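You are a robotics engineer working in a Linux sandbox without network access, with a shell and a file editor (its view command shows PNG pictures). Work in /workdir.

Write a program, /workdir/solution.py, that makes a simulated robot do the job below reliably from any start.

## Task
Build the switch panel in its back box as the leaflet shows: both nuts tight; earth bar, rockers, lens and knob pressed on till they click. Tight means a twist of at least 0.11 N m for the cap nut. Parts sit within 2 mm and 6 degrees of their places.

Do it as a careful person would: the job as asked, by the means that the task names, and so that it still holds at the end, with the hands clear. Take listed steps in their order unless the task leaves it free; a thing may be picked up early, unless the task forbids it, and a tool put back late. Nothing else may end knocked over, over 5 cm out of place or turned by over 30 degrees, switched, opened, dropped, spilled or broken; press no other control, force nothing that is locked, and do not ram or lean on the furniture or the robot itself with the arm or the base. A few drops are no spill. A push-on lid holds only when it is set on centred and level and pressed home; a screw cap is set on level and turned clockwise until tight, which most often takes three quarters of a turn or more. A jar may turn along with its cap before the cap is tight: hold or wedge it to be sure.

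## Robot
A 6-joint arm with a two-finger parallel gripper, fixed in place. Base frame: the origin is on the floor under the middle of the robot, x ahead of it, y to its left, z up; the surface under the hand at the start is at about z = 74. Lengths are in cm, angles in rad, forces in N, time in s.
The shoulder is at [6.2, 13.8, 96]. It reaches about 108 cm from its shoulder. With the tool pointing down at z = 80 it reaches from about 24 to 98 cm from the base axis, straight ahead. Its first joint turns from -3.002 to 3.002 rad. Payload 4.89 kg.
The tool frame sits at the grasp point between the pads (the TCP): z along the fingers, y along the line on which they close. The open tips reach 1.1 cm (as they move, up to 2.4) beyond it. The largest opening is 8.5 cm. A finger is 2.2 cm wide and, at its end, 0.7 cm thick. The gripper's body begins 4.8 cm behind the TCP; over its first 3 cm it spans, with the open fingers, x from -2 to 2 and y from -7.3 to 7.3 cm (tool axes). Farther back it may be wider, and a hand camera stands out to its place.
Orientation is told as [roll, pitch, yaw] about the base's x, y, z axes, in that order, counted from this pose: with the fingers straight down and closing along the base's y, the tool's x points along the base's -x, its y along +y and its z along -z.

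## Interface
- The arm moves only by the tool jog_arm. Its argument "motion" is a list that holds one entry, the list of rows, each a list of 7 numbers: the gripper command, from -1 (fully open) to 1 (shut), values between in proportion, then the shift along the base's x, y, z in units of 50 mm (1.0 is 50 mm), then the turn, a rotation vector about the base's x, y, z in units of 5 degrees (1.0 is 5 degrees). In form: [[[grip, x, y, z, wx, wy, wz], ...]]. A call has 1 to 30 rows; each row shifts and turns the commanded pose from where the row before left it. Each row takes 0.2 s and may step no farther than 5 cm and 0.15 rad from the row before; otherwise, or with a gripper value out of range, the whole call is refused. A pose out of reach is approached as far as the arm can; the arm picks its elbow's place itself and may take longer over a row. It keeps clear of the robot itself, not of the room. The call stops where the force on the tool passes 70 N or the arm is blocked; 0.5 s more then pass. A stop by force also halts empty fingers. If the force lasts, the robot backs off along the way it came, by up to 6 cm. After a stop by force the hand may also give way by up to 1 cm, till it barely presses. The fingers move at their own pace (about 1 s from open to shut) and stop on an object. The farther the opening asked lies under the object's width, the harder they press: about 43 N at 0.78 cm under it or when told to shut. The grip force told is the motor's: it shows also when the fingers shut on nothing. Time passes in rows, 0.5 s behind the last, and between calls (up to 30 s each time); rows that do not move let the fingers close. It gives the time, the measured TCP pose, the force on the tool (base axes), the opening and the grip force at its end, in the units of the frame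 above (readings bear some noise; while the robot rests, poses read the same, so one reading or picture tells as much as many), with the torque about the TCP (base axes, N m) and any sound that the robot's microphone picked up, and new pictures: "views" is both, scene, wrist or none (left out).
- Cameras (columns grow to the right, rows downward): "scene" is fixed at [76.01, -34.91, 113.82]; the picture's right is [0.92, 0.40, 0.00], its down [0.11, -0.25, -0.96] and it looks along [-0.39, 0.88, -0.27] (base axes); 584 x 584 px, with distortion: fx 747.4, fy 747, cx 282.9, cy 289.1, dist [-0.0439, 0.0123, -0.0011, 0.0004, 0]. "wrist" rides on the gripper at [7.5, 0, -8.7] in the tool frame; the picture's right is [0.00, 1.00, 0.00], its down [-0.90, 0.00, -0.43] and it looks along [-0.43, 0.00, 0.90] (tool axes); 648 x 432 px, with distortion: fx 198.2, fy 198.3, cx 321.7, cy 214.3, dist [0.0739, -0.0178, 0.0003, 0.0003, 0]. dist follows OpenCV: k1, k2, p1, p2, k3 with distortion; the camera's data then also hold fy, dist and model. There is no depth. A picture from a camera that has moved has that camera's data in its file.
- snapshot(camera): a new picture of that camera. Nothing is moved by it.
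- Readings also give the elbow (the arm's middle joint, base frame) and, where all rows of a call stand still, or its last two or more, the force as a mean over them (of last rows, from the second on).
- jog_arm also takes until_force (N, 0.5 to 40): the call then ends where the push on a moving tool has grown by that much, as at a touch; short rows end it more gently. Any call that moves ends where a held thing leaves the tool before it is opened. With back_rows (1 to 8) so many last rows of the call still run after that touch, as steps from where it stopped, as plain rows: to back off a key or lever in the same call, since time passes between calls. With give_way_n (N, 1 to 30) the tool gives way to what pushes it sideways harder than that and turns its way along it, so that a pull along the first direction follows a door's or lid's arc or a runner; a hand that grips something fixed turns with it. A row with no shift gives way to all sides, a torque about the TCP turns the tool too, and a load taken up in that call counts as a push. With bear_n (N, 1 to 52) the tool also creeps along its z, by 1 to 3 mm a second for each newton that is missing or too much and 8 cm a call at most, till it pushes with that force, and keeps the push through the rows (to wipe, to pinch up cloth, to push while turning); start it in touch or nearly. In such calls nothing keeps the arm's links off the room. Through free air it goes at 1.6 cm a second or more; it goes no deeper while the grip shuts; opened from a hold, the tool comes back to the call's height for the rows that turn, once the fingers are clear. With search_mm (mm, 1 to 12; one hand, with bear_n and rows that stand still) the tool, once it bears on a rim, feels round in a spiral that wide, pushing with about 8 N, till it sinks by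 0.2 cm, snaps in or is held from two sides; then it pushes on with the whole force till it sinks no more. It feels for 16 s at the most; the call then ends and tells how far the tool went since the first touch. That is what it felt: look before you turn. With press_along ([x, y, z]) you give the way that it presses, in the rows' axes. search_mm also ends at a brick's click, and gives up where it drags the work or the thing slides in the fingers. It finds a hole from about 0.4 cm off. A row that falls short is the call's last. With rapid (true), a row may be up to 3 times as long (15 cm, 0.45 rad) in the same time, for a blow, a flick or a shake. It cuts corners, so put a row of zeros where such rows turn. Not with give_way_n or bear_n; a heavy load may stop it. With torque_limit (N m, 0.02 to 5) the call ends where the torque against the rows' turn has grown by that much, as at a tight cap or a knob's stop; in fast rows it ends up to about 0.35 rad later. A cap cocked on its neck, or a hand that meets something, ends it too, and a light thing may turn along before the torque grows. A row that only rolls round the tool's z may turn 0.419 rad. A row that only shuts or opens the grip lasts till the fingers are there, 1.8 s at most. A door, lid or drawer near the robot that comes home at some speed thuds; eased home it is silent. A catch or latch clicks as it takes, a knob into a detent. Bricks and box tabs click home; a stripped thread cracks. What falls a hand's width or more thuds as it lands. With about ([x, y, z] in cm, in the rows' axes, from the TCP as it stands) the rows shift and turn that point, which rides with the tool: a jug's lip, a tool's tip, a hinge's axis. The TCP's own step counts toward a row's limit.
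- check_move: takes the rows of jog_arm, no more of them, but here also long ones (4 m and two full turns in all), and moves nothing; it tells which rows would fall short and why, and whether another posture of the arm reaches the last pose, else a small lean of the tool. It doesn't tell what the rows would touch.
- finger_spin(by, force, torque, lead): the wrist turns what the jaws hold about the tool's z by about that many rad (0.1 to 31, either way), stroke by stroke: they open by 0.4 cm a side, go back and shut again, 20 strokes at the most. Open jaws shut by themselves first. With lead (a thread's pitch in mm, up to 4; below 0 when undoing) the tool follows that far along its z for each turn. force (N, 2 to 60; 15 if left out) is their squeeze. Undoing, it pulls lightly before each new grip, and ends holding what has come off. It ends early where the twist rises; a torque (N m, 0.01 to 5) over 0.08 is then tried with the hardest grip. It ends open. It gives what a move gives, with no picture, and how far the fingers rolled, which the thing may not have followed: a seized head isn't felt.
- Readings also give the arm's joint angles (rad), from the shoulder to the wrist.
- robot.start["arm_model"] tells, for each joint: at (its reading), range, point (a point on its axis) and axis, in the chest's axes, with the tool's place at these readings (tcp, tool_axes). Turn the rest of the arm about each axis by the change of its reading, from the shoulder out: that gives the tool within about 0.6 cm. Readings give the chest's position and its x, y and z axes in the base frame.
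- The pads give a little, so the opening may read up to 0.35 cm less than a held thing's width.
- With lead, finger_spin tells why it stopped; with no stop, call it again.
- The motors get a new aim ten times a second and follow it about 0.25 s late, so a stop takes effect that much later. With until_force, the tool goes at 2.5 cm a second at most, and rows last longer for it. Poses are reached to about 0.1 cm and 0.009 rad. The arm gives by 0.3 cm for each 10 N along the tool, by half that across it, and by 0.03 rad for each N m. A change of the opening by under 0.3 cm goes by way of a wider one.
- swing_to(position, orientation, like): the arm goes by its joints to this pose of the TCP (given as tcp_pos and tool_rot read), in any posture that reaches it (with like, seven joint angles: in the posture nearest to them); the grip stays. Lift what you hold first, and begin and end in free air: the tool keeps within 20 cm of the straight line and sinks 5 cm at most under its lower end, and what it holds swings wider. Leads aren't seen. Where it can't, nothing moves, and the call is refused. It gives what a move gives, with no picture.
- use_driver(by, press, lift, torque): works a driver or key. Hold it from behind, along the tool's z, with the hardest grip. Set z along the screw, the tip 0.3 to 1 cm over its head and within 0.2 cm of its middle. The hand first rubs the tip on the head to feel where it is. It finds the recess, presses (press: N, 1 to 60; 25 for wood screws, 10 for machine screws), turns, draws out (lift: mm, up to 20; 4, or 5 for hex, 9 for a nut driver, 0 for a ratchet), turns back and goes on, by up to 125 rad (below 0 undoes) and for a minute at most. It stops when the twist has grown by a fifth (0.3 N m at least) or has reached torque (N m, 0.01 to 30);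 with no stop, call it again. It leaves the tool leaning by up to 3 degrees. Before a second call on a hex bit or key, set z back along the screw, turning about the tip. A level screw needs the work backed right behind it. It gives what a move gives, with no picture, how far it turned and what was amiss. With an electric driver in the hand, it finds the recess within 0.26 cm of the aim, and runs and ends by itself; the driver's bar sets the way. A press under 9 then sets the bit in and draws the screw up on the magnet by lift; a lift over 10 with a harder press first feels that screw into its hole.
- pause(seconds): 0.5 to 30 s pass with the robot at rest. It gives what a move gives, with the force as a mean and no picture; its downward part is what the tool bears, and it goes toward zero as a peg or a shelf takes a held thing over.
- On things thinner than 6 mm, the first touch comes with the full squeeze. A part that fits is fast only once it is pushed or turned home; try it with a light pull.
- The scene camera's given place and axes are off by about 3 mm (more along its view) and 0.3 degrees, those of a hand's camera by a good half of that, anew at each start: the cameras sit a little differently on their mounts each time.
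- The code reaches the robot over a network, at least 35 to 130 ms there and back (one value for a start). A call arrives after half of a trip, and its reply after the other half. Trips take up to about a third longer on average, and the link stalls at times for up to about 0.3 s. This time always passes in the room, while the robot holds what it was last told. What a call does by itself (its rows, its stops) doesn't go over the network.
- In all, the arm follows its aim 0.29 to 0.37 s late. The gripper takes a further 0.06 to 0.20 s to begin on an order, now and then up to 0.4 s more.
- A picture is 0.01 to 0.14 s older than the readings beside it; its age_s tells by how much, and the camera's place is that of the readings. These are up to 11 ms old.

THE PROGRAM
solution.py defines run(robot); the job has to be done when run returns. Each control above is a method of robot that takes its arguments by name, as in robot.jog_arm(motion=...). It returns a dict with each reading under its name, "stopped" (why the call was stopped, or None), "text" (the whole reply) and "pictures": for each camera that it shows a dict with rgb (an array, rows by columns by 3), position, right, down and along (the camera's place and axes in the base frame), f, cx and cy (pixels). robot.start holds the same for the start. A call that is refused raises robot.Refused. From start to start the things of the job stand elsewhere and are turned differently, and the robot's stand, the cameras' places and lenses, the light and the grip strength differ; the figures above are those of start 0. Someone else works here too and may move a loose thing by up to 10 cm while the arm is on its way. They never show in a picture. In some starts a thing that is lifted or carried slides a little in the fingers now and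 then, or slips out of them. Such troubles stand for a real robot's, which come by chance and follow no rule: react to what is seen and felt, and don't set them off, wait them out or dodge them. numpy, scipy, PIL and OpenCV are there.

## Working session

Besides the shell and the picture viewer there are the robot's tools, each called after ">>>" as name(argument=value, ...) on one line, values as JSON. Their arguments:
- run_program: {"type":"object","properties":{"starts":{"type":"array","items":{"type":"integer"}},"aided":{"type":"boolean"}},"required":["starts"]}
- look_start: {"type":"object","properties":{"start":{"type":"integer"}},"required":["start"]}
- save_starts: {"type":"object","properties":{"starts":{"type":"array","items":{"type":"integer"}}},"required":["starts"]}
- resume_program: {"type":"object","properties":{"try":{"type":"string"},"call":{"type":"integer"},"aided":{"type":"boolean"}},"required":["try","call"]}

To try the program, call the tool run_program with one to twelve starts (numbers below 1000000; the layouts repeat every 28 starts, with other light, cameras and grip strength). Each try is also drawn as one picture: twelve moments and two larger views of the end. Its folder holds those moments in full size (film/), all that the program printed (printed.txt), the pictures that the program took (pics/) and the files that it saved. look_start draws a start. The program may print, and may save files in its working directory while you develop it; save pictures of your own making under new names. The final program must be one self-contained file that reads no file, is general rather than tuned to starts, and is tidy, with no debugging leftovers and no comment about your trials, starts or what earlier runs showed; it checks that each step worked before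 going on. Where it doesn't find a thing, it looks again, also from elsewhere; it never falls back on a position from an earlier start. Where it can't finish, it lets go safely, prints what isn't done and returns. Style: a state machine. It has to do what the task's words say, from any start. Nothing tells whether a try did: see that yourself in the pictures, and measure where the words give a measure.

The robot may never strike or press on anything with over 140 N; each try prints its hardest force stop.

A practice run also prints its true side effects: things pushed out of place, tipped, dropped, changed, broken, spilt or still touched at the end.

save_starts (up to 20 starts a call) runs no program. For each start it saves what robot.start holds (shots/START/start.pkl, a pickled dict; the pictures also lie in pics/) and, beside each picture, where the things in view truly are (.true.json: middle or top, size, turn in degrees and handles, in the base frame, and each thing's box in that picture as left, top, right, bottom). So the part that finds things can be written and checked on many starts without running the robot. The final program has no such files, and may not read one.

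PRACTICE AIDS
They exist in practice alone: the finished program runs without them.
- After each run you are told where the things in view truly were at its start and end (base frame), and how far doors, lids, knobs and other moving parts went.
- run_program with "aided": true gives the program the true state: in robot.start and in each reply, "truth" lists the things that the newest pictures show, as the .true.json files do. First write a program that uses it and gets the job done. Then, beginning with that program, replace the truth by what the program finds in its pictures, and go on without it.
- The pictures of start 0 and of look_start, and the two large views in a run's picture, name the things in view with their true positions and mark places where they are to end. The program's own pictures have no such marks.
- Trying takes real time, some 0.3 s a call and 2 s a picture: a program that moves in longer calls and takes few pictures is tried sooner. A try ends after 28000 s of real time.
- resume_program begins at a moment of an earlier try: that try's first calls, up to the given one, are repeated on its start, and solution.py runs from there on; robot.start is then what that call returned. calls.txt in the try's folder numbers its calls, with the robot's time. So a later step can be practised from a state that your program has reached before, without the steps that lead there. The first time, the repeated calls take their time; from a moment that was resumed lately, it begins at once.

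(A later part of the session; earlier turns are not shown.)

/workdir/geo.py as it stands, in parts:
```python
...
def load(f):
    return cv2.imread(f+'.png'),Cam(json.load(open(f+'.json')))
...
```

```bash
cd /workdir; ls; cat geo.py; cat xlib.py; cat x1.py
```

```text
ba.py
geo.py
pics
runs
shapes.py
shots
solution.py
start0
tmp
tools_mont.py
x1.py
xlib.py
import json, cv2, numpy as np
class Cam:
    def __init__(s,d):
        s.p=np.array(d['position'],float)
        R=np.array([d['right'],d['down'],d['along']],float)
        u,_,vt=np.linalg.svd(R); s.R=u@vt
        s.K=np.array([[d['f'],0,d['cx']-.5],[0,d.get('fy',d['f']),d['cy']-.5],[0,0,1.]])
        s.D=np.array(d.get('dist',[0]*5),float)
    def proj(s,P):
        P=np.asarray(P,float); q=(P-s.p)@s.R.T
        x=q[...,0]/q[...,2]; y=q[...,1]/q[...,2]; r=x*x+y*y
        k1,k2,p1,p2,k3=s.D; g=1+r*(k1+r*(k2+r*k3))
        return np.stack([s.K[0,0]*(x*g+2*p1*x*y+p2*(r+2*x*x))+s.K[0,2], s.K[1,1]*(y*g+p1*(r+2*y*y)+2*p2*x*y)+s.K[1,2]],-1)
    def ray(s,uv):
        uv=np.asarray(uv,float); n=cv2.undistortPointsIter(uv.reshape(-1,1,2),s.K,s.D,None,None,(3,50,1e-9)).reshape(uv.shape)
        return np.concatenate([n,np.ones(n.shape[:-1]+(1,))],-1)@s.R
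    def hit(s,uv,z):
        d=s.ray(uv); return s.p+d*((z-s.p[2])/d[...,2])[...,None]
def load(f):
    return cv2.imread(f+'.png'),Cam(json.load(open(f+'.json')))
def tri(obs):
    A=np.zeros((3,3));b=np.zeros(3)
    for c,uv in obs:
        d=c.ray(np.array(uv,float)); d/=np.linalg.norm(d); M=np.eye(3)-np.outer(d,d); A+=M; b+=M@c.p
    return np.linalg.solve(A,b)
import numpy as np, cv2, json, pickle
from scipy.spatial.transform import Rotation as Rot
R0=np.diag([-1.,1,-1])
def rot_of(r): return Rot.from_euler('xyz',r['tool_rot']).as_matrix()@R0
def Rz(a): return Rot.from_euler('z',a,degrees=True).as_matrix()
def Ry(a): return Rot.from_euler('y',a,degrees=True).as_matrix()
def Rx(a): return Rot.from_euler('x',a,degrees=True).as_matrix()
def pose(yaw,tilt=0,roll=0): return Rz(yaw)@Ry(-tilt)@Rx(roll)@R0
class X:
    def __init__(s,robot):
        s.rb=robot; s.r=robot.start; s.g=-1; s.p=np.array(s.r['tcp_pos']); s.R=rot_of(s.r); s.log=[]
    def go(s,p=None,R=None,g=None,step=4.5,extra=0,views=None,show=False,**kw):
        p=s.p if p is None else np.array(p,float); R=s.R if R is None else R
        if g is not None: s.g=g
        d=p-s.p; w=Rot.from_matrix(R@s.R.T).as_rotvec()
        n=int(max(1,np.ceil(np.linalg.norm(d)/step),np.ceil(np.linalg.norm(w)/0.14)))
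        rows=[[s.g,*(d/n/5),*(np.degrees(w)/n/5)]]*n+[[s.g,0,0,0,0,0,0]]*extra
        rows=[[float(v) for v in r] for r in rows]
        while rows:
            k=dict(kw)
            if views and len(rows)<=30: k['views']=views
            s.r=s.rb.jog_arm(motion=[rows[:30]],**k); rows=rows[30:]
            if s.r['stopped']: break
        s.p=p; s.R=R
        if s.r['stopped'] or np.linalg.norm(s.p-s.r['tcp_pos'])>0.8:
            print('STOP',s.r['stopped'],s.r['text']); s.p=np.array(s.r['tcp_pos']); s.R=rot_of(s.r)
        if show: print(s.r['text'])
        else: print('go',np.round(p,2),'err',np.round(s.r['tcp_pos']-p,2),s.r['tool_rot'],'F',s.r['ft_force'],'w',s.r['width'],s.r['grasp_force'],'t',s.r['t'])
        if views: s.log.append({k:v for k,v in s.r.items() if k!='pictures'})
        return s.r
def tip(w): return 1.1-4.355+np.sqrt(5.715**2-(w/2-.55)**2)
def G(w): return float(np.clip(1-2*w/8.5,-1,1))
def brief(r):
    skip=('joint','elbow','chest','pictures')
    print('   |',' | '.join(l for l in r['text'].split('\n') if not l.startswith(skip)))
class Y(X):
    def fine(s,p,R,tol=.035,views=None):
        p=np.array(p,float)
        for k in range(6):
            e=p-s.r['tcp_pos']; dR=R@rot_of(s.r).T
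            if np.linalg.norm(e[:2])<tol and abs(e[2])<.1 and Rot.from_matrix(dR).magnitude()<.0045: break
            s.go(s.p+e,dR@s.R)
        if views: s.rb.snapshot(camera=views)
    def raw(s,rows,**kw):
        s.r=s.rb.jog_arm(motion=[[[float(v) for v in r] for r in rows]],**kw); print('raw',kw); brief(s.r)
        s.p=np.array(s.r['tcp_pos']); s.R=rot_of(s.r); return s.r
    def down(s,d,f,step=.1):
        n=int(np.ceil(d/step)); return s.raw([[s.g,0,0,-d/n/5,0,0,0]]*n,until_force=f)
    def pick(s,xy,yaw,w,tipz,pre=1.6):
        z=74+tipz+tip(w)
        s.go([s.p[0],s.p[1],87]); s.go([*xy,87],pose(yaw),g=G(w+pre)); s.go([*xy,z+1.5]); s.fine([*xy,z],pose(yaw))
        s.go(g=1,extra=3); brief(s.r); s.off=s.r['tcp_pos'][2]-74; s.w=w
        s.go([*xy,87],views='wrist')
    def over(s,xy,yaw,z):
        s.go([*xy,87],pose(yaw)); s.go([*xy,74+z+s.off+.5]); s.fine([*xy,74+z+s.off],pose(yaw),views='wrist')
    def free(s,pre=1.0):
        print('   part z',s.r['tcp_pos'][2]-74-s.off)
        s.go(g=G(s.w+pre),extra=2); s.go([s.p[0],s.p[1],85],views='wrist')
    def seat(s,d,f=6,bear=None):
        s.down(d,f); print('   touch z',s.r['tcp_pos'][2]-74-s.off)
        for b in bear or []:
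            s.raw([[s.g,0,0,0,0,0,0]]*8,bear_n=b); print('   bear z',s.r['tcp_pos'][2]-74-s.off)
def run(robot):
    x=Y(robot); T=robot.start['truth']
    c=[t for t in T if t['name']=='cover plate'][0]
    a=round(np.degrees(np.arctan2(c['centre'][1],c['centre'][0]))/45)*45
    v=Rz(a)@np.array([1.,0,0]); u=np.array([v[1],-v[0],0]); z=np.array([0,0,1.])
    o=np.array([*c['centre'][:2],74])-10.5*v
    def clamp(p,lim):
        d=p[:2]-[6,0]; n=np.linalg.norm(d)
        if n>lim: p=p.copy(); p[:2]=[6,0]+d*lim/n
        return p
    x.go([x.p[0],x.p[1],104])
    x.go(clamp(o+z*30-v*8,80),pose(a),views='wrist')
    for du,dv in ((-28,-3),(0,-3),(28,-3),(28,10),(0,10),(-28,10)):
        x.go(clamp(o+z*22+u*du+v*dv,86),pose(a),views='wrist')
    x.go(o+z*18)
    for dy,f in ((0,3),(90,3),(-90,3)):
        x.go(o+z*9.5+Rz(a+dy)@np.array([f,0,0]),pose(a+dy),views='wrist')
    x.go(o+z*9.5,pose(a,30),views='wrist')
    x.go(o+z*14,pose(a))
    rng=np.random.default_rng(int(c['centre'][0]*10))
    for name in ('cap nut','dimmer module','rocker','dimmer knob','switch module'):
        t=[t for t in T if t['name']==name][0]; p=np.array([*t['centre'][:2],t['foot_top_z'][1]+5.5])
        x.go([x.p[0],x.p[1],88]); p=clamp(p,88); x.go([p[0],p[1],88],pose(a+rng.uniform(-70,70)),g=G(5.5)); x.go(p,views='wrist')
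    x.go([x.p[0],x.p[1],95])
    json.dump(x.r['truth'],open('truth.json','w'))
```

```bash
cd /workdir; cat ba.py; cat shapes.py; cat tools_mont.py; ls runs runs/008_start23 runs/008_start23/pics
```

```text
import glob, json, cv2, numpy as np
from scipy.spatial.transform import Rotation as Rot
from scipy.optimize import least_squares
from geo import *
class Sh:
    def __init__(s): s.P=[]; s.T=[]; s.boxes=[]; s.limbs=[]; s.cyl=[]
    def line(s,a,b,n):
        a=np.array(a,float); b=np.array(b,float); t=(np.arange(n)+1)/(n+1)
        s.P.append(a+t[:,None]*(b-a)); s.T.append(np.tile((b-a)/np.linalg.norm(b-a),(n,1)))
    def rect(s,hx,hy,z,nx,ny,cx=0,cy=0):
        for k in (-1,1):
            if nx: s.line([cx-hx,cy+k*hy,z],[cx+hx,cy+k*hy,z],nx)
            if ny: s.line([cx+k*hx,cy-hy,z],[cx+k*hx,cy+hy,z],ny)
    def posts(s,hx,hy,z0,z1,n):
        for a in (-1,1):
            for b in (-1,1): s.line([a*hx,b*hy,z0],[a*hx,b*hy,z1],n)
    def circ(s,r,z,n,cx=0,cy=0):
        a=np.arange(n)*2*np.pi/n
        s.P.append(np.c_[cx+r*np.cos(a),cy+r*np.sin(a),z+0*a]); s.T.append(np.c_[-np.sin(a),np.cos(a),0*a])
    def box(s,hx,hy,z0,z1,cx=0,cy=0): s.boxes.append([[cx-hx,cy-hy,z0],[cx+hx,cy+hy,z1]])
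    def frame(s,ox,oy,ix,iy,z0,z1):
        for k in (-1,1):
            s.box(ox,(oy-iy)/2,z0,z1,0,k*(oy+iy)/2); s.box((ox-ix)/2,oy,z0,z1,k*(ox+ix)/2,0)
    def rod(s,r,z0,z1,n,cx=0,cy=0):
        s.limbs.append((cx,cy,r,z0,z1,n)); s.cyl.append((cx,cy,r,z0,z1))
    def samples(s,eye):
        P=list(s.P); T=list(s.T)
        for cx,cy,r,z0,z1,n in s.limbs:
            d=eye[:2]-[cx,cy]; L=max(np.linalg.norm(d),r*1.01); a0=np.arctan2(d[1],d[0]); b=np.arccos(r/L)
            zz=z0+(z1-z0)*(np.arange(n)+1)/(n+1)
            for a in (a0-b,a0+b):
                P.append(np.c_[cx+r*np.cos(a)+0*zz,cy+r*np.sin(a)+0*zz,zz]); T.append(np.tile([0,0,1.],(n,1)))
        return np.vstack(P),np.vstack(T)
    def hidden(s,P,eye,eps=0.02):
        D=eye-P; D=np.where(abs(D)<1e-9,1e-9,D); h=np.zeros(len(P),bool)
        for lo,hi in np.array(s.boxes).reshape(-1,2,3):
            a=(lo+eps-P)/D; b=(hi-eps-P)/D
            h|=np.maximum(np.minimum(a,b).max(1),0)<np.minimum(np.maximum(a,b).min(1),1)
        for cx,cy,r,z0,z1 in s.cyl:
            a=(z0+eps-P[:,2])/D[:,2]; b=(z1-eps-P[:,2])/D[:,2]; t0=np.maximum(np.minimum(a,b),0); t1=np.minimum(np.maximum(a,b),1)
            q=P[:,:2]-[cx,cy]; t=np.clip(-(q*D[:,:2]).sum(1)/(D[:,:2]**2).sum(1),t0,t1)
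            h|=(t0<t1)&(np.linalg.norm(q+t[:,None]*D[:,:2],axis=1)<r-eps)
        return h
def rz(a): c,s=np.cos(a),np.sin(a); return np.array([[c,-s,0],[s,c,0],[0,0,1]])
def adj(c,m):
    import copy; d=copy.copy(c); d.p=c.p+c.R.T@m[:3]; d.R=Rot.from_rotvec(m[3:6]).as_matrix().T@c.R
    if len(m)>6:
        d.K=c.K.copy(); d.K[0,0]*=1+m[6]; d.K[1,1]*=1+m[6]; d.K[0,2]+=m[7]; d.K[1,2]+=m[8]
    return d
HAND=np.array([[0,432],[90,318],[135,308],[165,305],[205,262],[232,243],[254,243],[256,280],[235,380],[265,352],[380,352],[408,380],[385,280],[388,243],[410,243],[440,262],[480,305],[510,308],[555,318],[648,432]])
HM=np.zeros((432,648),np.uint8); cv2.fillPoly(HM,[HAND],1); HM=cv2.dilate(HM,np.ones((7,7),np.uint8))
def measure(im,uv,nrm,rng):
    o=np.arange(-rng-1,rng+1.01,.25); tg=np.c_[-nrm[:,1],nrm[:,0]]
    pr=0
    for t in (-1,0,1):
        q=(uv[:,None]+o[None,:,None]*nrm[:,None]+t*tg[:,None]).astype(np.float32)
        pr=pr+cv2.remap(im,q[...,0],q[...,1],cv2.INTER_CUBIC)/3
    g=np.linalg.norm(pr[:,4:]-pr[:,:-4],axis=2); oo=o[2:-2]
    pk=(g[:,1:-1]>=g[:,:-2])&(g[:,1:-1]>g[:,2:]); sc=np.where(pk,g[:,1:-1]*np.exp(-.5*(oo[1:-1]/rng)**2*2),0)
    i=sc.argmax(1)+1; k=np.arange(len(uv)); a,b,c=g[k,i-1],g[k,i],g[k,i+1]
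    return oo[i]+.25*.5*(a-c)/np.minimum(a-2*b+c,-1e-6),np.where(sc.max(1)>0,b,0)
def solve(views,objs,par,free,rngs=(5,3,2,1.5,1.2),maxd=30,verbose=True):
    # objs: name -> builder(par) ; pose in par name.x/y/z/a
    par=dict(par)
    def world(par,name,sh,c):
        R=rz(par[name+'.a']); t=np.array([par[name+'.x'],par[name+'.y'],par[name+'.z']])
        eye=R.T@(c.p-t); P,T=sh.samples(eye); return P@R.T+t,T@R.T,P,eye
    cams=lambda par:[adj(c,np.array([par['m%d'%i] for i in range(9)])) for im,c in views]
    F=[im.astype(np.float32) for im,c in views]
    for rng in rngs:
        obs=[]; C=cams(par); S={n:b(par) for n,b in objs.items()}
        for n,sh in S.items():
            for k,c in enumerate(C):
                W,T,P,eye=world(par,n,sh,c); q=(W-c.p)@c.R.T
                ok=(q[:,2]>2)&(np.hypot(q[:,0],q[:,1])<1.9*q[:,2])&(np.linalg.norm(q,axis=1)<maxd)
                if not ok.any(): continue
                ok&=~sh.hidden(P,eye)
                for n2,s2 in S.items():
                    if n2!=n:
                        R=rz(par[n2+'.a']); t=np.array([par[n2+'.x'],par[n2+'.y'],par[n2+'.z']]); ok&=~s2.hidden((W-t)@R,R.T@(c.p-t),-.05)
                uv=c.proj(W); ok&=(uv>6).all(1)&(uv<[641,425]).all(1)
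                i=np.nonzero(ok)[0]; i=i[HM[uv[i,1].astype(int),uv[i,0].astype(int)]==0]
                if len(i)<4: continue
                tg=c.proj(W[i]+T[i]*.01)-uv[i]; tg/=np.linalg.norm(tg,axis=1)[:,None]; nr=np.c_[tg[:,1],-tg[:,0]]
                off,g=measure(F[k],uv[i],nr,rng); m=g>6
                obs.append((n,k,i[m],uv[i][m]+nr[m]*off[m,None],nr[m],np.sqrt(np.minimum(g[m],40)/40)))
        def res(x,raw=False):
            p=dict(par); p.update(zip(free,x)); C=cams(p); S={n:b(p) for n,b in objs.items()}
            return np.concatenate([((C[k].proj(world(p,n,S[n],C[k])[0][i])-e)*nr).sum(1)*(1 if raw else w) for n,k,i,e,nr,w in obs]+[(x-[par[f] for f in free])*1.0*np.array([0.1 if f in('m7','m8') else 1 for f in free])])
        r=least_squares(res,[par[f] for f in free],loss='cauchy',f_scale=max(.25,rng/6),x_scale='jac',max_nfev=8)
        if verbose: print(rng,len(r.fun),np.median(abs(res(r.x,True))))
        par.update(zip(free,r.x))
    sd=np.sqrt(np.diag(np.linalg.pinv(r.jac.T@r.jac)))*.3
    print(', '.join('%s %.3f(%.3f)'%(f,par[f]*(57.3 if f.endswith('.a') or f in('m3','m4','m5') else 1),s) for f,s in zip(free,sd)))
    def draw(k,sc=3):
        c=cams(par)[k]; im=cv2.resize(views[k][0],None,fx=sc,fy=sc,interpolation=cv2.INTER_CUBIC)
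        for n,kk,i,e,nr,w in obs:
            if kk==k:
                for p in c.proj(world(par,n,objs[n](par),c)[0][i]): cv2.circle(im,tuple(int(v) for v in ((p+.5)*sc-.5).round()),1,(0,0,255),-1)
        return im
    return par,draw,obs,res,r
from ba import *
def box(p):
    s=Sh(); s.rect(p['wx'],p['wy'],p['wz'],24,8); s.box(p['wx'],p['wy'],0,p['wz']); 
    s.rect(p['bx'],p['by'],p['bz'],24,8); s.rect(p['cx'],p['cy'],p['bz'],20,8); s.frame(p['bx'],p['by'],p['cx'],p['cy'],p['wz'],p['bz'])
    s.rect(p['bx'],p['by'],p['wz'],20,6); s.rect(p['cx'],p['cy'],p['fz'],16,6)
    for k in (-1,1):
        s.rod(p['sr'],p['bz'],p['sz'],6,k*p['sx']); s.circ(p['sr2'],p['sz'],8,k*p['sx'])
        for j in (-1,1):
            s.line([k*p['k0'],j*p['ky'],p['kz']],[k*p['kx'],j*p['ky'],p['kz']],5)
        s.line([k*p['kx'],-p['ky'],p['kz']],[k*p['kx'],p['ky'],p['kz']],5)
    return s
def plate(p,n):
    s=Sh(); s.rect(p[n+'x'],p[n+'y'],p[n+'z'],24,8); s.rect(p[n+'wx'],p[n+'wy'],p[n+'z'],20,6); s.frame(p[n+'x'],p[n+'y'],p[n+'wx'],p[n+'wy'],0,p[n+'z'])
    for k in (-1,1): s.circ(p[n+'hr'],p[n+'z'],12,k*p[n+'hx'])
    return s
def cover(p): return plate(p,'p')
def grid(p):
    s=plate(p,'g')
    for i in range(6): s.rect(p['ox'],p['oy'],p['oz'],4,6,(i-2.5)*p['pitch'])
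    return s
P0=dict(wx=12.3,wy=4.0,wz=1.2,bx=10.7,by=2.9,bz=4.2,cx=8.3,cy=2.6,fz=1.4,sr=.25,sr2=.25,sz=6.5,sx=9.5,k0=2.3,kx=3.85,ky=.92,kz=1.8,
 px=10.7,py=2.9,pz=.8,pwx=7.85,pwy=2.05,phr=.3,phx=9.5,gx=10.7,gy=2.9,gz=.8,gwx=7.85,gwy=2.25,ghr=.3,ghx=9.5,ox=1.1,oy=1.6,oz=.4,pitch=2.6)
P0.update({'m%d'%i:0. for i in range(9)})
def setpose(P,n,x,y,a): P.update({n+'.x':x,n+'.y':y,n+'.z':74.,n+'.a':np.radians(a)})
def module(p):
    s=Sh(); s.rect(p['hx'],p['hy'],p['hz'],7,10); s.posts(p['hx'],p['hy'],p['z2'],p['hz'],4); s.box(p['hx'],p['hy'],p['z2']-.1,p['hz'])
    s.rect(p['hx'],p['fy'],p['z2'],7,0); s.rect(p['hx'],p['fy'],p['z1'],7,10); s.box(p['hx'],p['fy'],p['z1'],p['z2'])
    s.rect(p['lx'],p['ly'],0,6,8); s.posts(p['lx'],p['ly'],0,p['z1'],5); s.box(p['lx'],p['ly'],0,p['z1'])
    return s
def switch(p): s=module(p); s.rect(p['qx'],p['qy'],p['hz'],4,6); return s
def lamp(p): s=module(p); s.rod(p['br'],p['hz'],p['bz1'],3); s.circ(p['br'],p['hz'],14); s.circ(p['br2'],p['bz2'],14); return s
def dimmer(p): s=module(p); s.rod(p['dr'],p['hz'],p['dz'],4); s.circ(p['dr'],p['hz'],10); return s
def outlet(p):
    s=module(p)
    for k in (-1,0,1): s.circ(p['or'],p['hz'],8,0,k*p['oyy'])
    return s
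def rocker(p):
    s=Sh(); x,y=p['rx'],p['ry']; s.rect(x,y,p['rz'],7,0); s.rect(x,y,p['rz0'],7,10); s.posts(x,y,p['rz0'],p['rz'],3); s.box(x,y,p['rz0'],p['rzm']); s.box(p['ux'],p['uy'],0,p['rz0'])
    s.rect(p['ux'],p['uy'],0,4,6); s.posts(p['ux'],p['uy'],0,p['rz0'],2)
    for a in (-1,1):
        for b in (-1,1): s.line([a*x,b*y,p['rz']],[a*x,0,p['rzm']],5)
    return s
def rnd(n):
    def f(p):
        s=Sh(); s.rod(p[n+'r'],0,p[n+'z1'],4); s.circ(p[n+'r'],0,20); s.circ(p[n+'r'],p[n+'z1'],20); s.circ(p[n+'r2'],p[n+'z2'],20); s.cyl.append((0,0,p[n+'r2'],0,p[n+'z2'])); return s
    return f
def bar(p):
    s=Sh(); s.rect(p['ex'],p['ey'],p['ez'],16,4); s.rect(p['ex'],p['ey'],0,16,4); s.posts(p['ex'],p['ey'],0,p['ez'],4); s.box(p['ex'],p['ey'],0,p['ez']); s.rect(p['ex2'],p['ey2'],p['ez'],14,2); return s
P1=dict(hx=1.25,hy=1.92,hz=3.4,z1=1.7,z2=2.0,fy=2.2,lx=1.03,ly=1.58,qx=.65,qy=1.1,br=.6,bz1=3.95,br2=.4,bz2=4.2,dr=.25,dz=4.4,oyy=.95,rx=1.1,ry=1.7,rz=1.45,rzm=1.25,rz0=.5,ux=.6,uy=1.05,
 nr=.75,nz1=1.4,nr2=.6,nz2=1.6,lr=.9,lz1=1.05,lr2=.7,lz2=1.3,kr=1.,kz1=1.4,kr2=.9,kz2=1.5,ex=3.6,ey=.65,ez=1.3,ex2=3.35,ey2=.35); P1['or']=.22
import sys, cv2, numpy as np
def mont(files, out, cols, scale=1.0):
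    ims=[cv2.imread(f) if isinstance(f,str) else f for f in files]
    ims=[cv2.resize(i,None,fx=scale,fy=scale,interpolation=cv2.INTER_AREA if scale<1 else cv2.INTER_CUBIC) for i in ims]
    h=max(i.shape[0] for i in ims); w=max(i.shape[1] for i in ims)
    rows=(len(ims)+cols-1)//cols
    M=np.zeros((rows*h,cols*w,3),np.uint8)
    for k,i in enumerate(ims):
        M[k//cols*h:k//cols*h+i.shape[0],k%cols*w:k%cols*w+i.shape[1]]=i
    cv2.imwrite(out,M)
if __name__=='__main__':
    mont(sys.argv[4:],sys.argv[1],int(sys.argv[2]),float(sys.argv[3]))
runs:
002_start1
004_start0
005_start0
006_start0
007_start0
008_start14
008_start15
008_start19
008_start2
008_start20
008_start22
008_start23
008_start25
008_start26
008_start3
008_start5
008_start8

runs/008_start23:
calls.txt
film
film.png
pics
printed.txt
solution.py
truth.json

runs/008_start23/pics:
000_scene.json
000_scene.png
000_wrist.json
000_wrist.png
002_wrist.json
002_wrist.png
003_wrist.json
003_wrist.png
005_wrist.json
005_wrist.png
006_wrist.json
006_wrist.png
007_wrist.json
007_wrist.png
009_wrist.json
009_wrist.png
010_wrist.json
010_wrist.png
013_wrist.json
013_wrist.png
014_wrist.json
014_wrist.png
015_wrist.json
015_wrist.png
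017_wrist.json
017_wrist.png
022_wrist.json
022_wrist.png
026_wrist.json
026_wrist.png
030_wrist.json
030_wrist.png
034_wrist.json
034_wrist.png
038_wrist.json
038_wrist.png
```

```bash
cd /workdir; python3 -c "
import pickle
for f in ('tmp/P.pkl','tmp/P1.pkl'):
    P=pickle.load(open(f,'rb')); print({k:round(float(v),3) for k,v in P.items()})
"; cat runs/008_start23/truth.json | head -c 1200; echo; d=runs/008_start23/pics; python3 tools_mont.py tmp/m.png 3 0.8 $d/002_wrist.png $d/003_wrist.png $d/005_wrist.png $d/006_wrist.png $d/007_wrist.png $d/009_wrist.png $d/010_wrist.png $d/026_wrist.png $d/000_scene.png
```

```text
{'wx': 12.495, 'wy': 4.085, 'wz': 1.191, 'bx': 10.649, 'by': 2.899, 'bz': 4.01, 'cx': 8.424, 'cy': 2.611, 'fz': 0.584, 'sr': 0.232, 'sr2': 0.142, 'sz': 6.474, 'sx': 9.592, 'k0': 2.3, 'kx': 3.828, 'ky': 0.854, 'kz': 1.105, 'px': 10.69, 'py': 2.891, 'pz': 0.8, 'pwx': 7.852, 'pwy': 1.988, 'phr': 0.296, 'phx': 9.599, 'gx': 10.689, 'gy': 2.883, 'gz': 0.806, 'gwx': 7.862, 'gwy': 2.282, 'ghr': 0.292, 'ghx': 9.602, 'ox': 1.107, 'oy': 1.652, 'oz': 0.484, 'pitch': 2.599, 'm0': 0.087, 'm1': -0.165, 'm2': -0.061, 'm3': -0.002, 'm4': -0.002, 'm5': -0.001, 'm6': 0.0, 'm7': 0.0, 'm8': 0.0, 'box.x': 39.286, 'box.y': 64.708, 'box.z': 74.0, 'box.a': -0.786, 'grid.x': 31.221, 'grid.y': 56.416, 'grid.z': 74.0, 'grid.a': -0.841, 'cover.x': 45.868, 'cover.y': 72.819, 'cover.z': 74.0, 'cover.a': -0.726}
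{'wx': 12.495, 'wy': 4.085, 'wz': 1.191, 'bx': 10.649, 'by': 2.899, 'bz': 4.01, 'cx': 8.424, 'cy': 2.611, 'fz': 0.584, 'sr': 0.232, 'sr2': 0.142, 'sz': 6.474, 'sx': 9.592, 'k0': 2.3, 'kx': 3.828, 'ky': 0.854, 'kz': 1.105, 'px': 10.69, 'py': 2.891, 'pz': 0.8, 'pwx': 7.852, 'pwy': 1.988, 'phr': 0.296, 'phx': 9.599, 'gx': 10.689, 'gy': 2.883, 'gz': 0.806, 'gwx': 7.862, 'gwy': 2.282, 'ghr': 0.292, 'ghx': 9.602, 'ox': 1.107, 'oy': 1.652, 'oz': 0.484, 'pitch': 2.599, 'm0': 0.058, 'm1': -0.18, 'm2': -0.057, 'm3': -0.001, 'm4': -0.002, 'm5': -0.001, 'm6': 0.0, 'm7': 0.05, 'm8': 0.15, 'box.x': 39.286, 'box.y': 64.708, 'box.z': 74.0, 'box.a': -0.786, 'grid.x': 31.221, 'grid.y': 56.416, 'grid.z': 74.0, 'grid.a': -0.841, 'cover.x': 45.868, 'cover.y': 72.819, 'cover.z': 74.0, 'cover.a': -0.726, 'hx': 1.23, 'hy': 1.864, 'hz': 3.405, 'z1': 1.86, 'z2': 1.866, 'fy': 2.211, 'lx': 1.012, 'ly': 1.596, 'qx': 0.677, 'qy': 1.087, 'br': 0.583, 'bz1': 3.95, 'br2': 0.41, 'bz2': 4.282, 'dr': 0.296, 'dz': 4.4, 'oyy': 0.954, 'rx': 1.096, 'ry': 1.687, 'rz': 1.458, 'rzm': 1.256, 'rz0': 0.439, 'ux': 0.409, 'uy': 1.028, 'nr': 0.741, 'nz1': 1.41, 'nr2': 0.604, 'nz2': 1.628, 'lr': 0.891, 'lz1': 1.04, 'lr2': 0.694, 'lz2': 1.299, 'kr': 0.994, 'kz1': 1.353, 'kr2': 0.88, 'kz2': 1.521, 'ex': 3.594, 'ey': 0.63, 'ez': 1.426, 'ex2': 3.302, 'ey2': 0.353, 'or': 0.201, 'lamp1.x': 21.156, 'lamp1.y': 73.473, 'lamp1.z': 74.0, 'lamp1.a': 2.331, 'swit2.x': 14.11, 'swit2.y': 67.817, 'swit2.z': 74.0, 'swit2.a': -2.147, 'swit3.x': 16.562, 'swit3.y': 79.164, 'swit3.z': 74.0, 'swit3.a': -0.836, 'swit4.x': 26.059, 'swit4.y': 51.292, 'swit4.z': 74.0, 'swit4.a': 1.188, 'dimm5.x': 30.435, 'dimm5.y': 96.983, 'dimm5.z': 74.0, 'dimm5.a': -2.99, 'outl6.x': 25.454, 'outl6.y': 80.55, 'outl6.z': 74.0, 'outl6.a': -0.59, 'rock11.x': 41.773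, 'rock11.y': 38.452, 'rock11.z': 74.0, 'rock11.a': 1.321, 'rock12.x': 55.947, 'rock12.y': 46.574, 'rock12.z': 74.0, 'rock12.a': -0.861, 'rock13.x': 43.852, 'rock13.y': 45.201, 'rock13.z': 74.0, 'rock13.a': -0.021, 'cap 9.x': 59.383, 'cap 9.y': 41.096, 'cap 9.z': 74.0, 'cap 9.a': 0.942, 'cap 10.x': 49.118, 'cap 10.y': 51.738, 'cap 10.z': 74.0, 'cap 10.a': 1.588, 'lamp14.x': 54.655, 'lamp14.y': 56.091, 'lamp14.z': 74.0, 'lamp14.a': 2.845, 'dimm15.x': 64.313, 'dimm15.y': 53.339, 'dimm15.z': 74.0, 'dimm15.a': 1.222, 'eart8.x': 66.788, 'eart8.y': 46.804, 'eart8.z': 74.0, 'eart8.a': -1.732}
[{"name": "module grid", "centre": [34.7, 62.0, 74.4], "size": [21.4, 5.8, 0.8], "yaw": -36.0, "tilt": 0, "foot_top_z": [74.0, 74.8]}, {"name": "lamp module", "centre": [46.9, 87.0, 76.1], "size": [2.5, 4.4, 4.2], "yaw": 82.0, "tilt": 0, "foot_top_z": [74.0, 78.2]}, {"name": "switch module", "centre": [43.5, 65.1, 75.7], "size": [2.5, 4.4, 3.4], "yaw": 43.0, "tilt": 0, "foot_top_z": [74.0, 77.4]}, {"name": "switch module", "centre": [41.5, 79.0, 75.7], "size": [2.5, 4.4, 3.4], "yaw": -65.0, "tilt": 0, "foot_top_z": [74.0, 77.4]}, {"name": "switch module", "centre": [25.8, 76.1, 75.7], "size": [2.5, 4.4, 3.4], "yaw": 180.0, "tilt": 0, "foot_top_z": [74.0, 77.4]}, {"name": "dimmer module", "centre": [16.1, 79.3, 76.2], "size": [2.5, 4.4, 4.4], "yaw": -19.0, "tilt": 0, "foot_top_z": [74.0, 78.4]}, {"name": "outlet module", "centre": [35.2, 74.1, 75.7], "size": [2.5, 4.4, 3.4], "yaw": -45.0, "tilt": 0, "foot_top_z": [74.0, 77.4]}, {"name": "cover plate", "centre": [58.7, 74.6, 74.4], "size": [21.4, 5.8, 0.8], "yaw": -46.0, "tilt": 0, "foot_top_z": [74.0, 74.8]}, {"name": "earth bar", "centre": [75.5, 55.8, 74.7], "size": [7.2, 1.3, 1.4], "yaw": -47.0, "tilt": 0, "foot_top_z": [74.0, 75
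```

View /workdir/tmp/m.png

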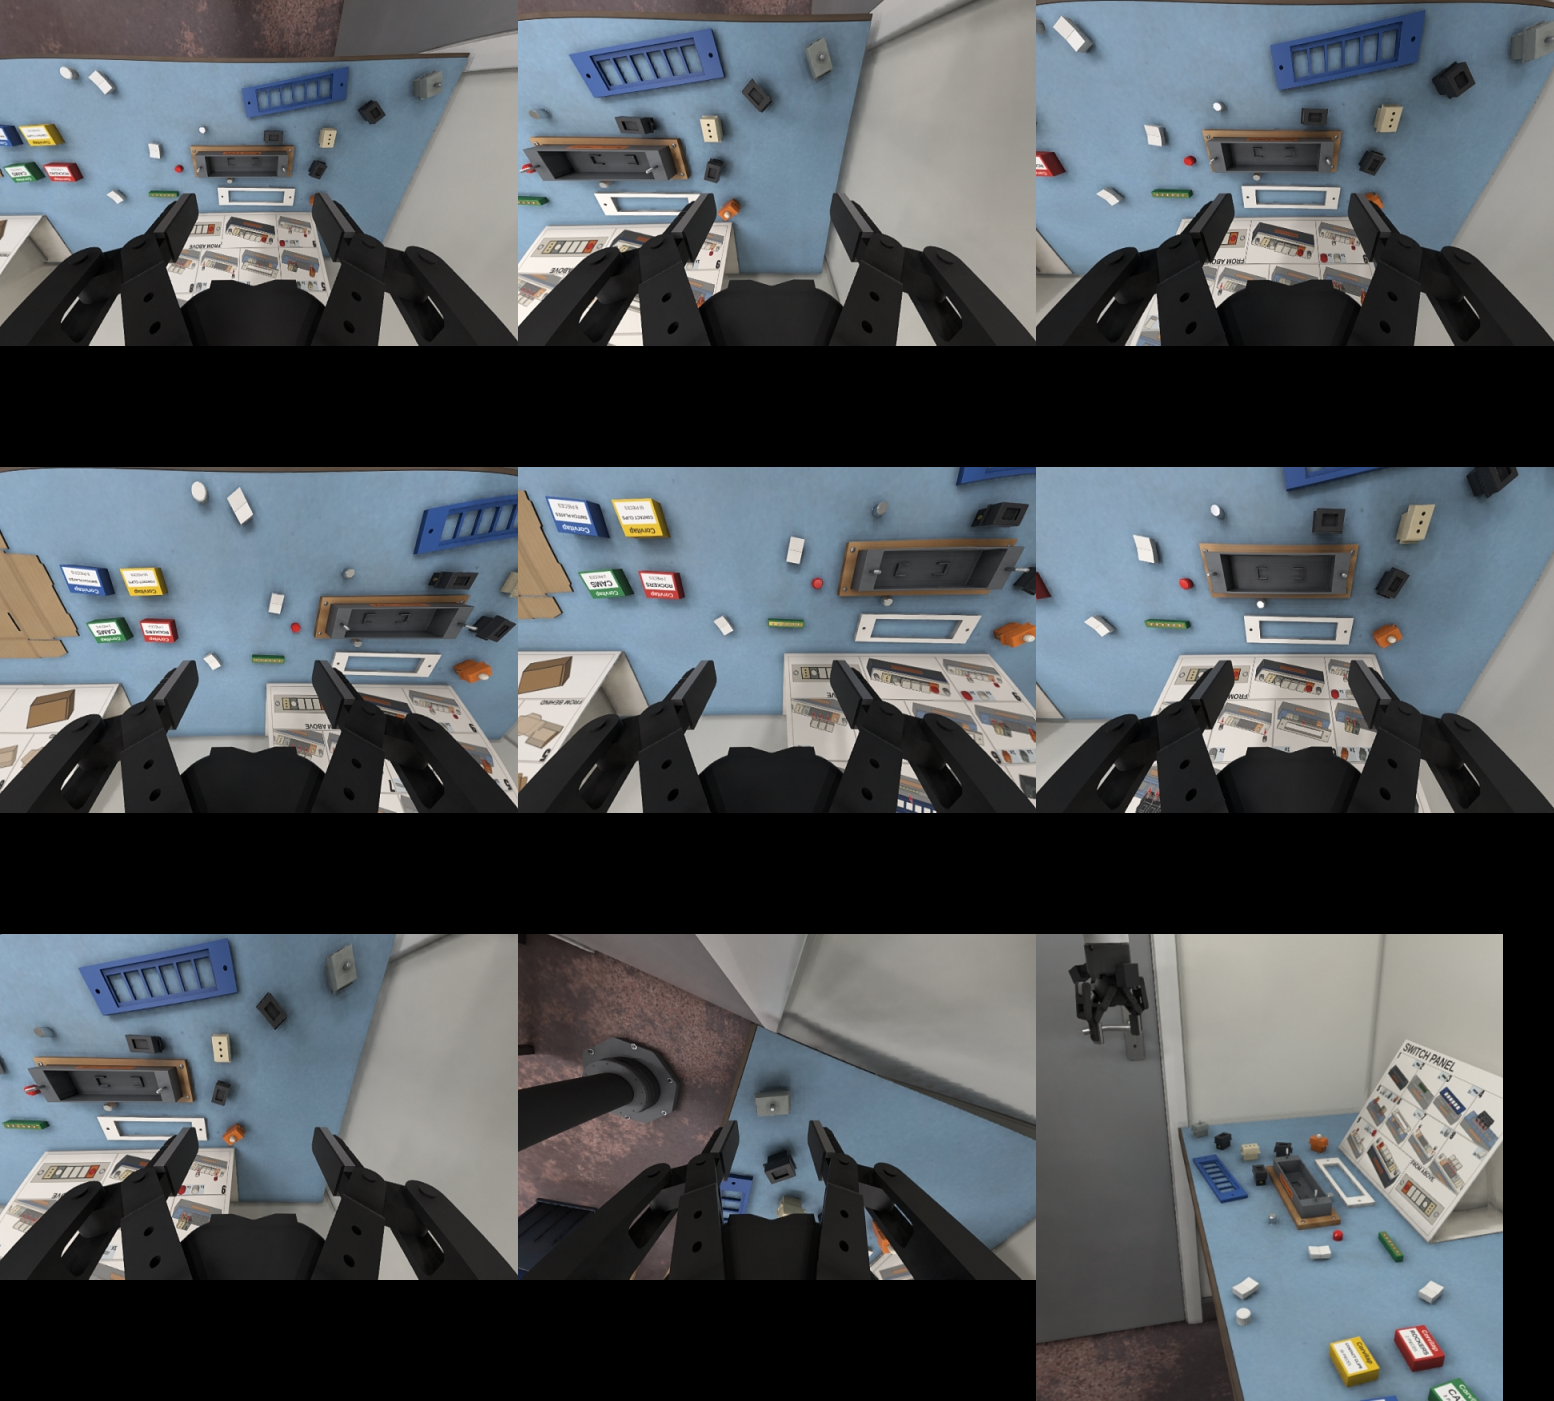

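```bash
cd /workdir; fs=""; for s in 2 3 5 8 14 15 19 20 22 23 25 26; do fs="$fs $(ls runs/008_start$s/pics/*_wrist.png | sed -n 2p)"; done; python3 tools_mont.py tmp/m.png 3 0.9 $fs
```

```text
(no output)
```

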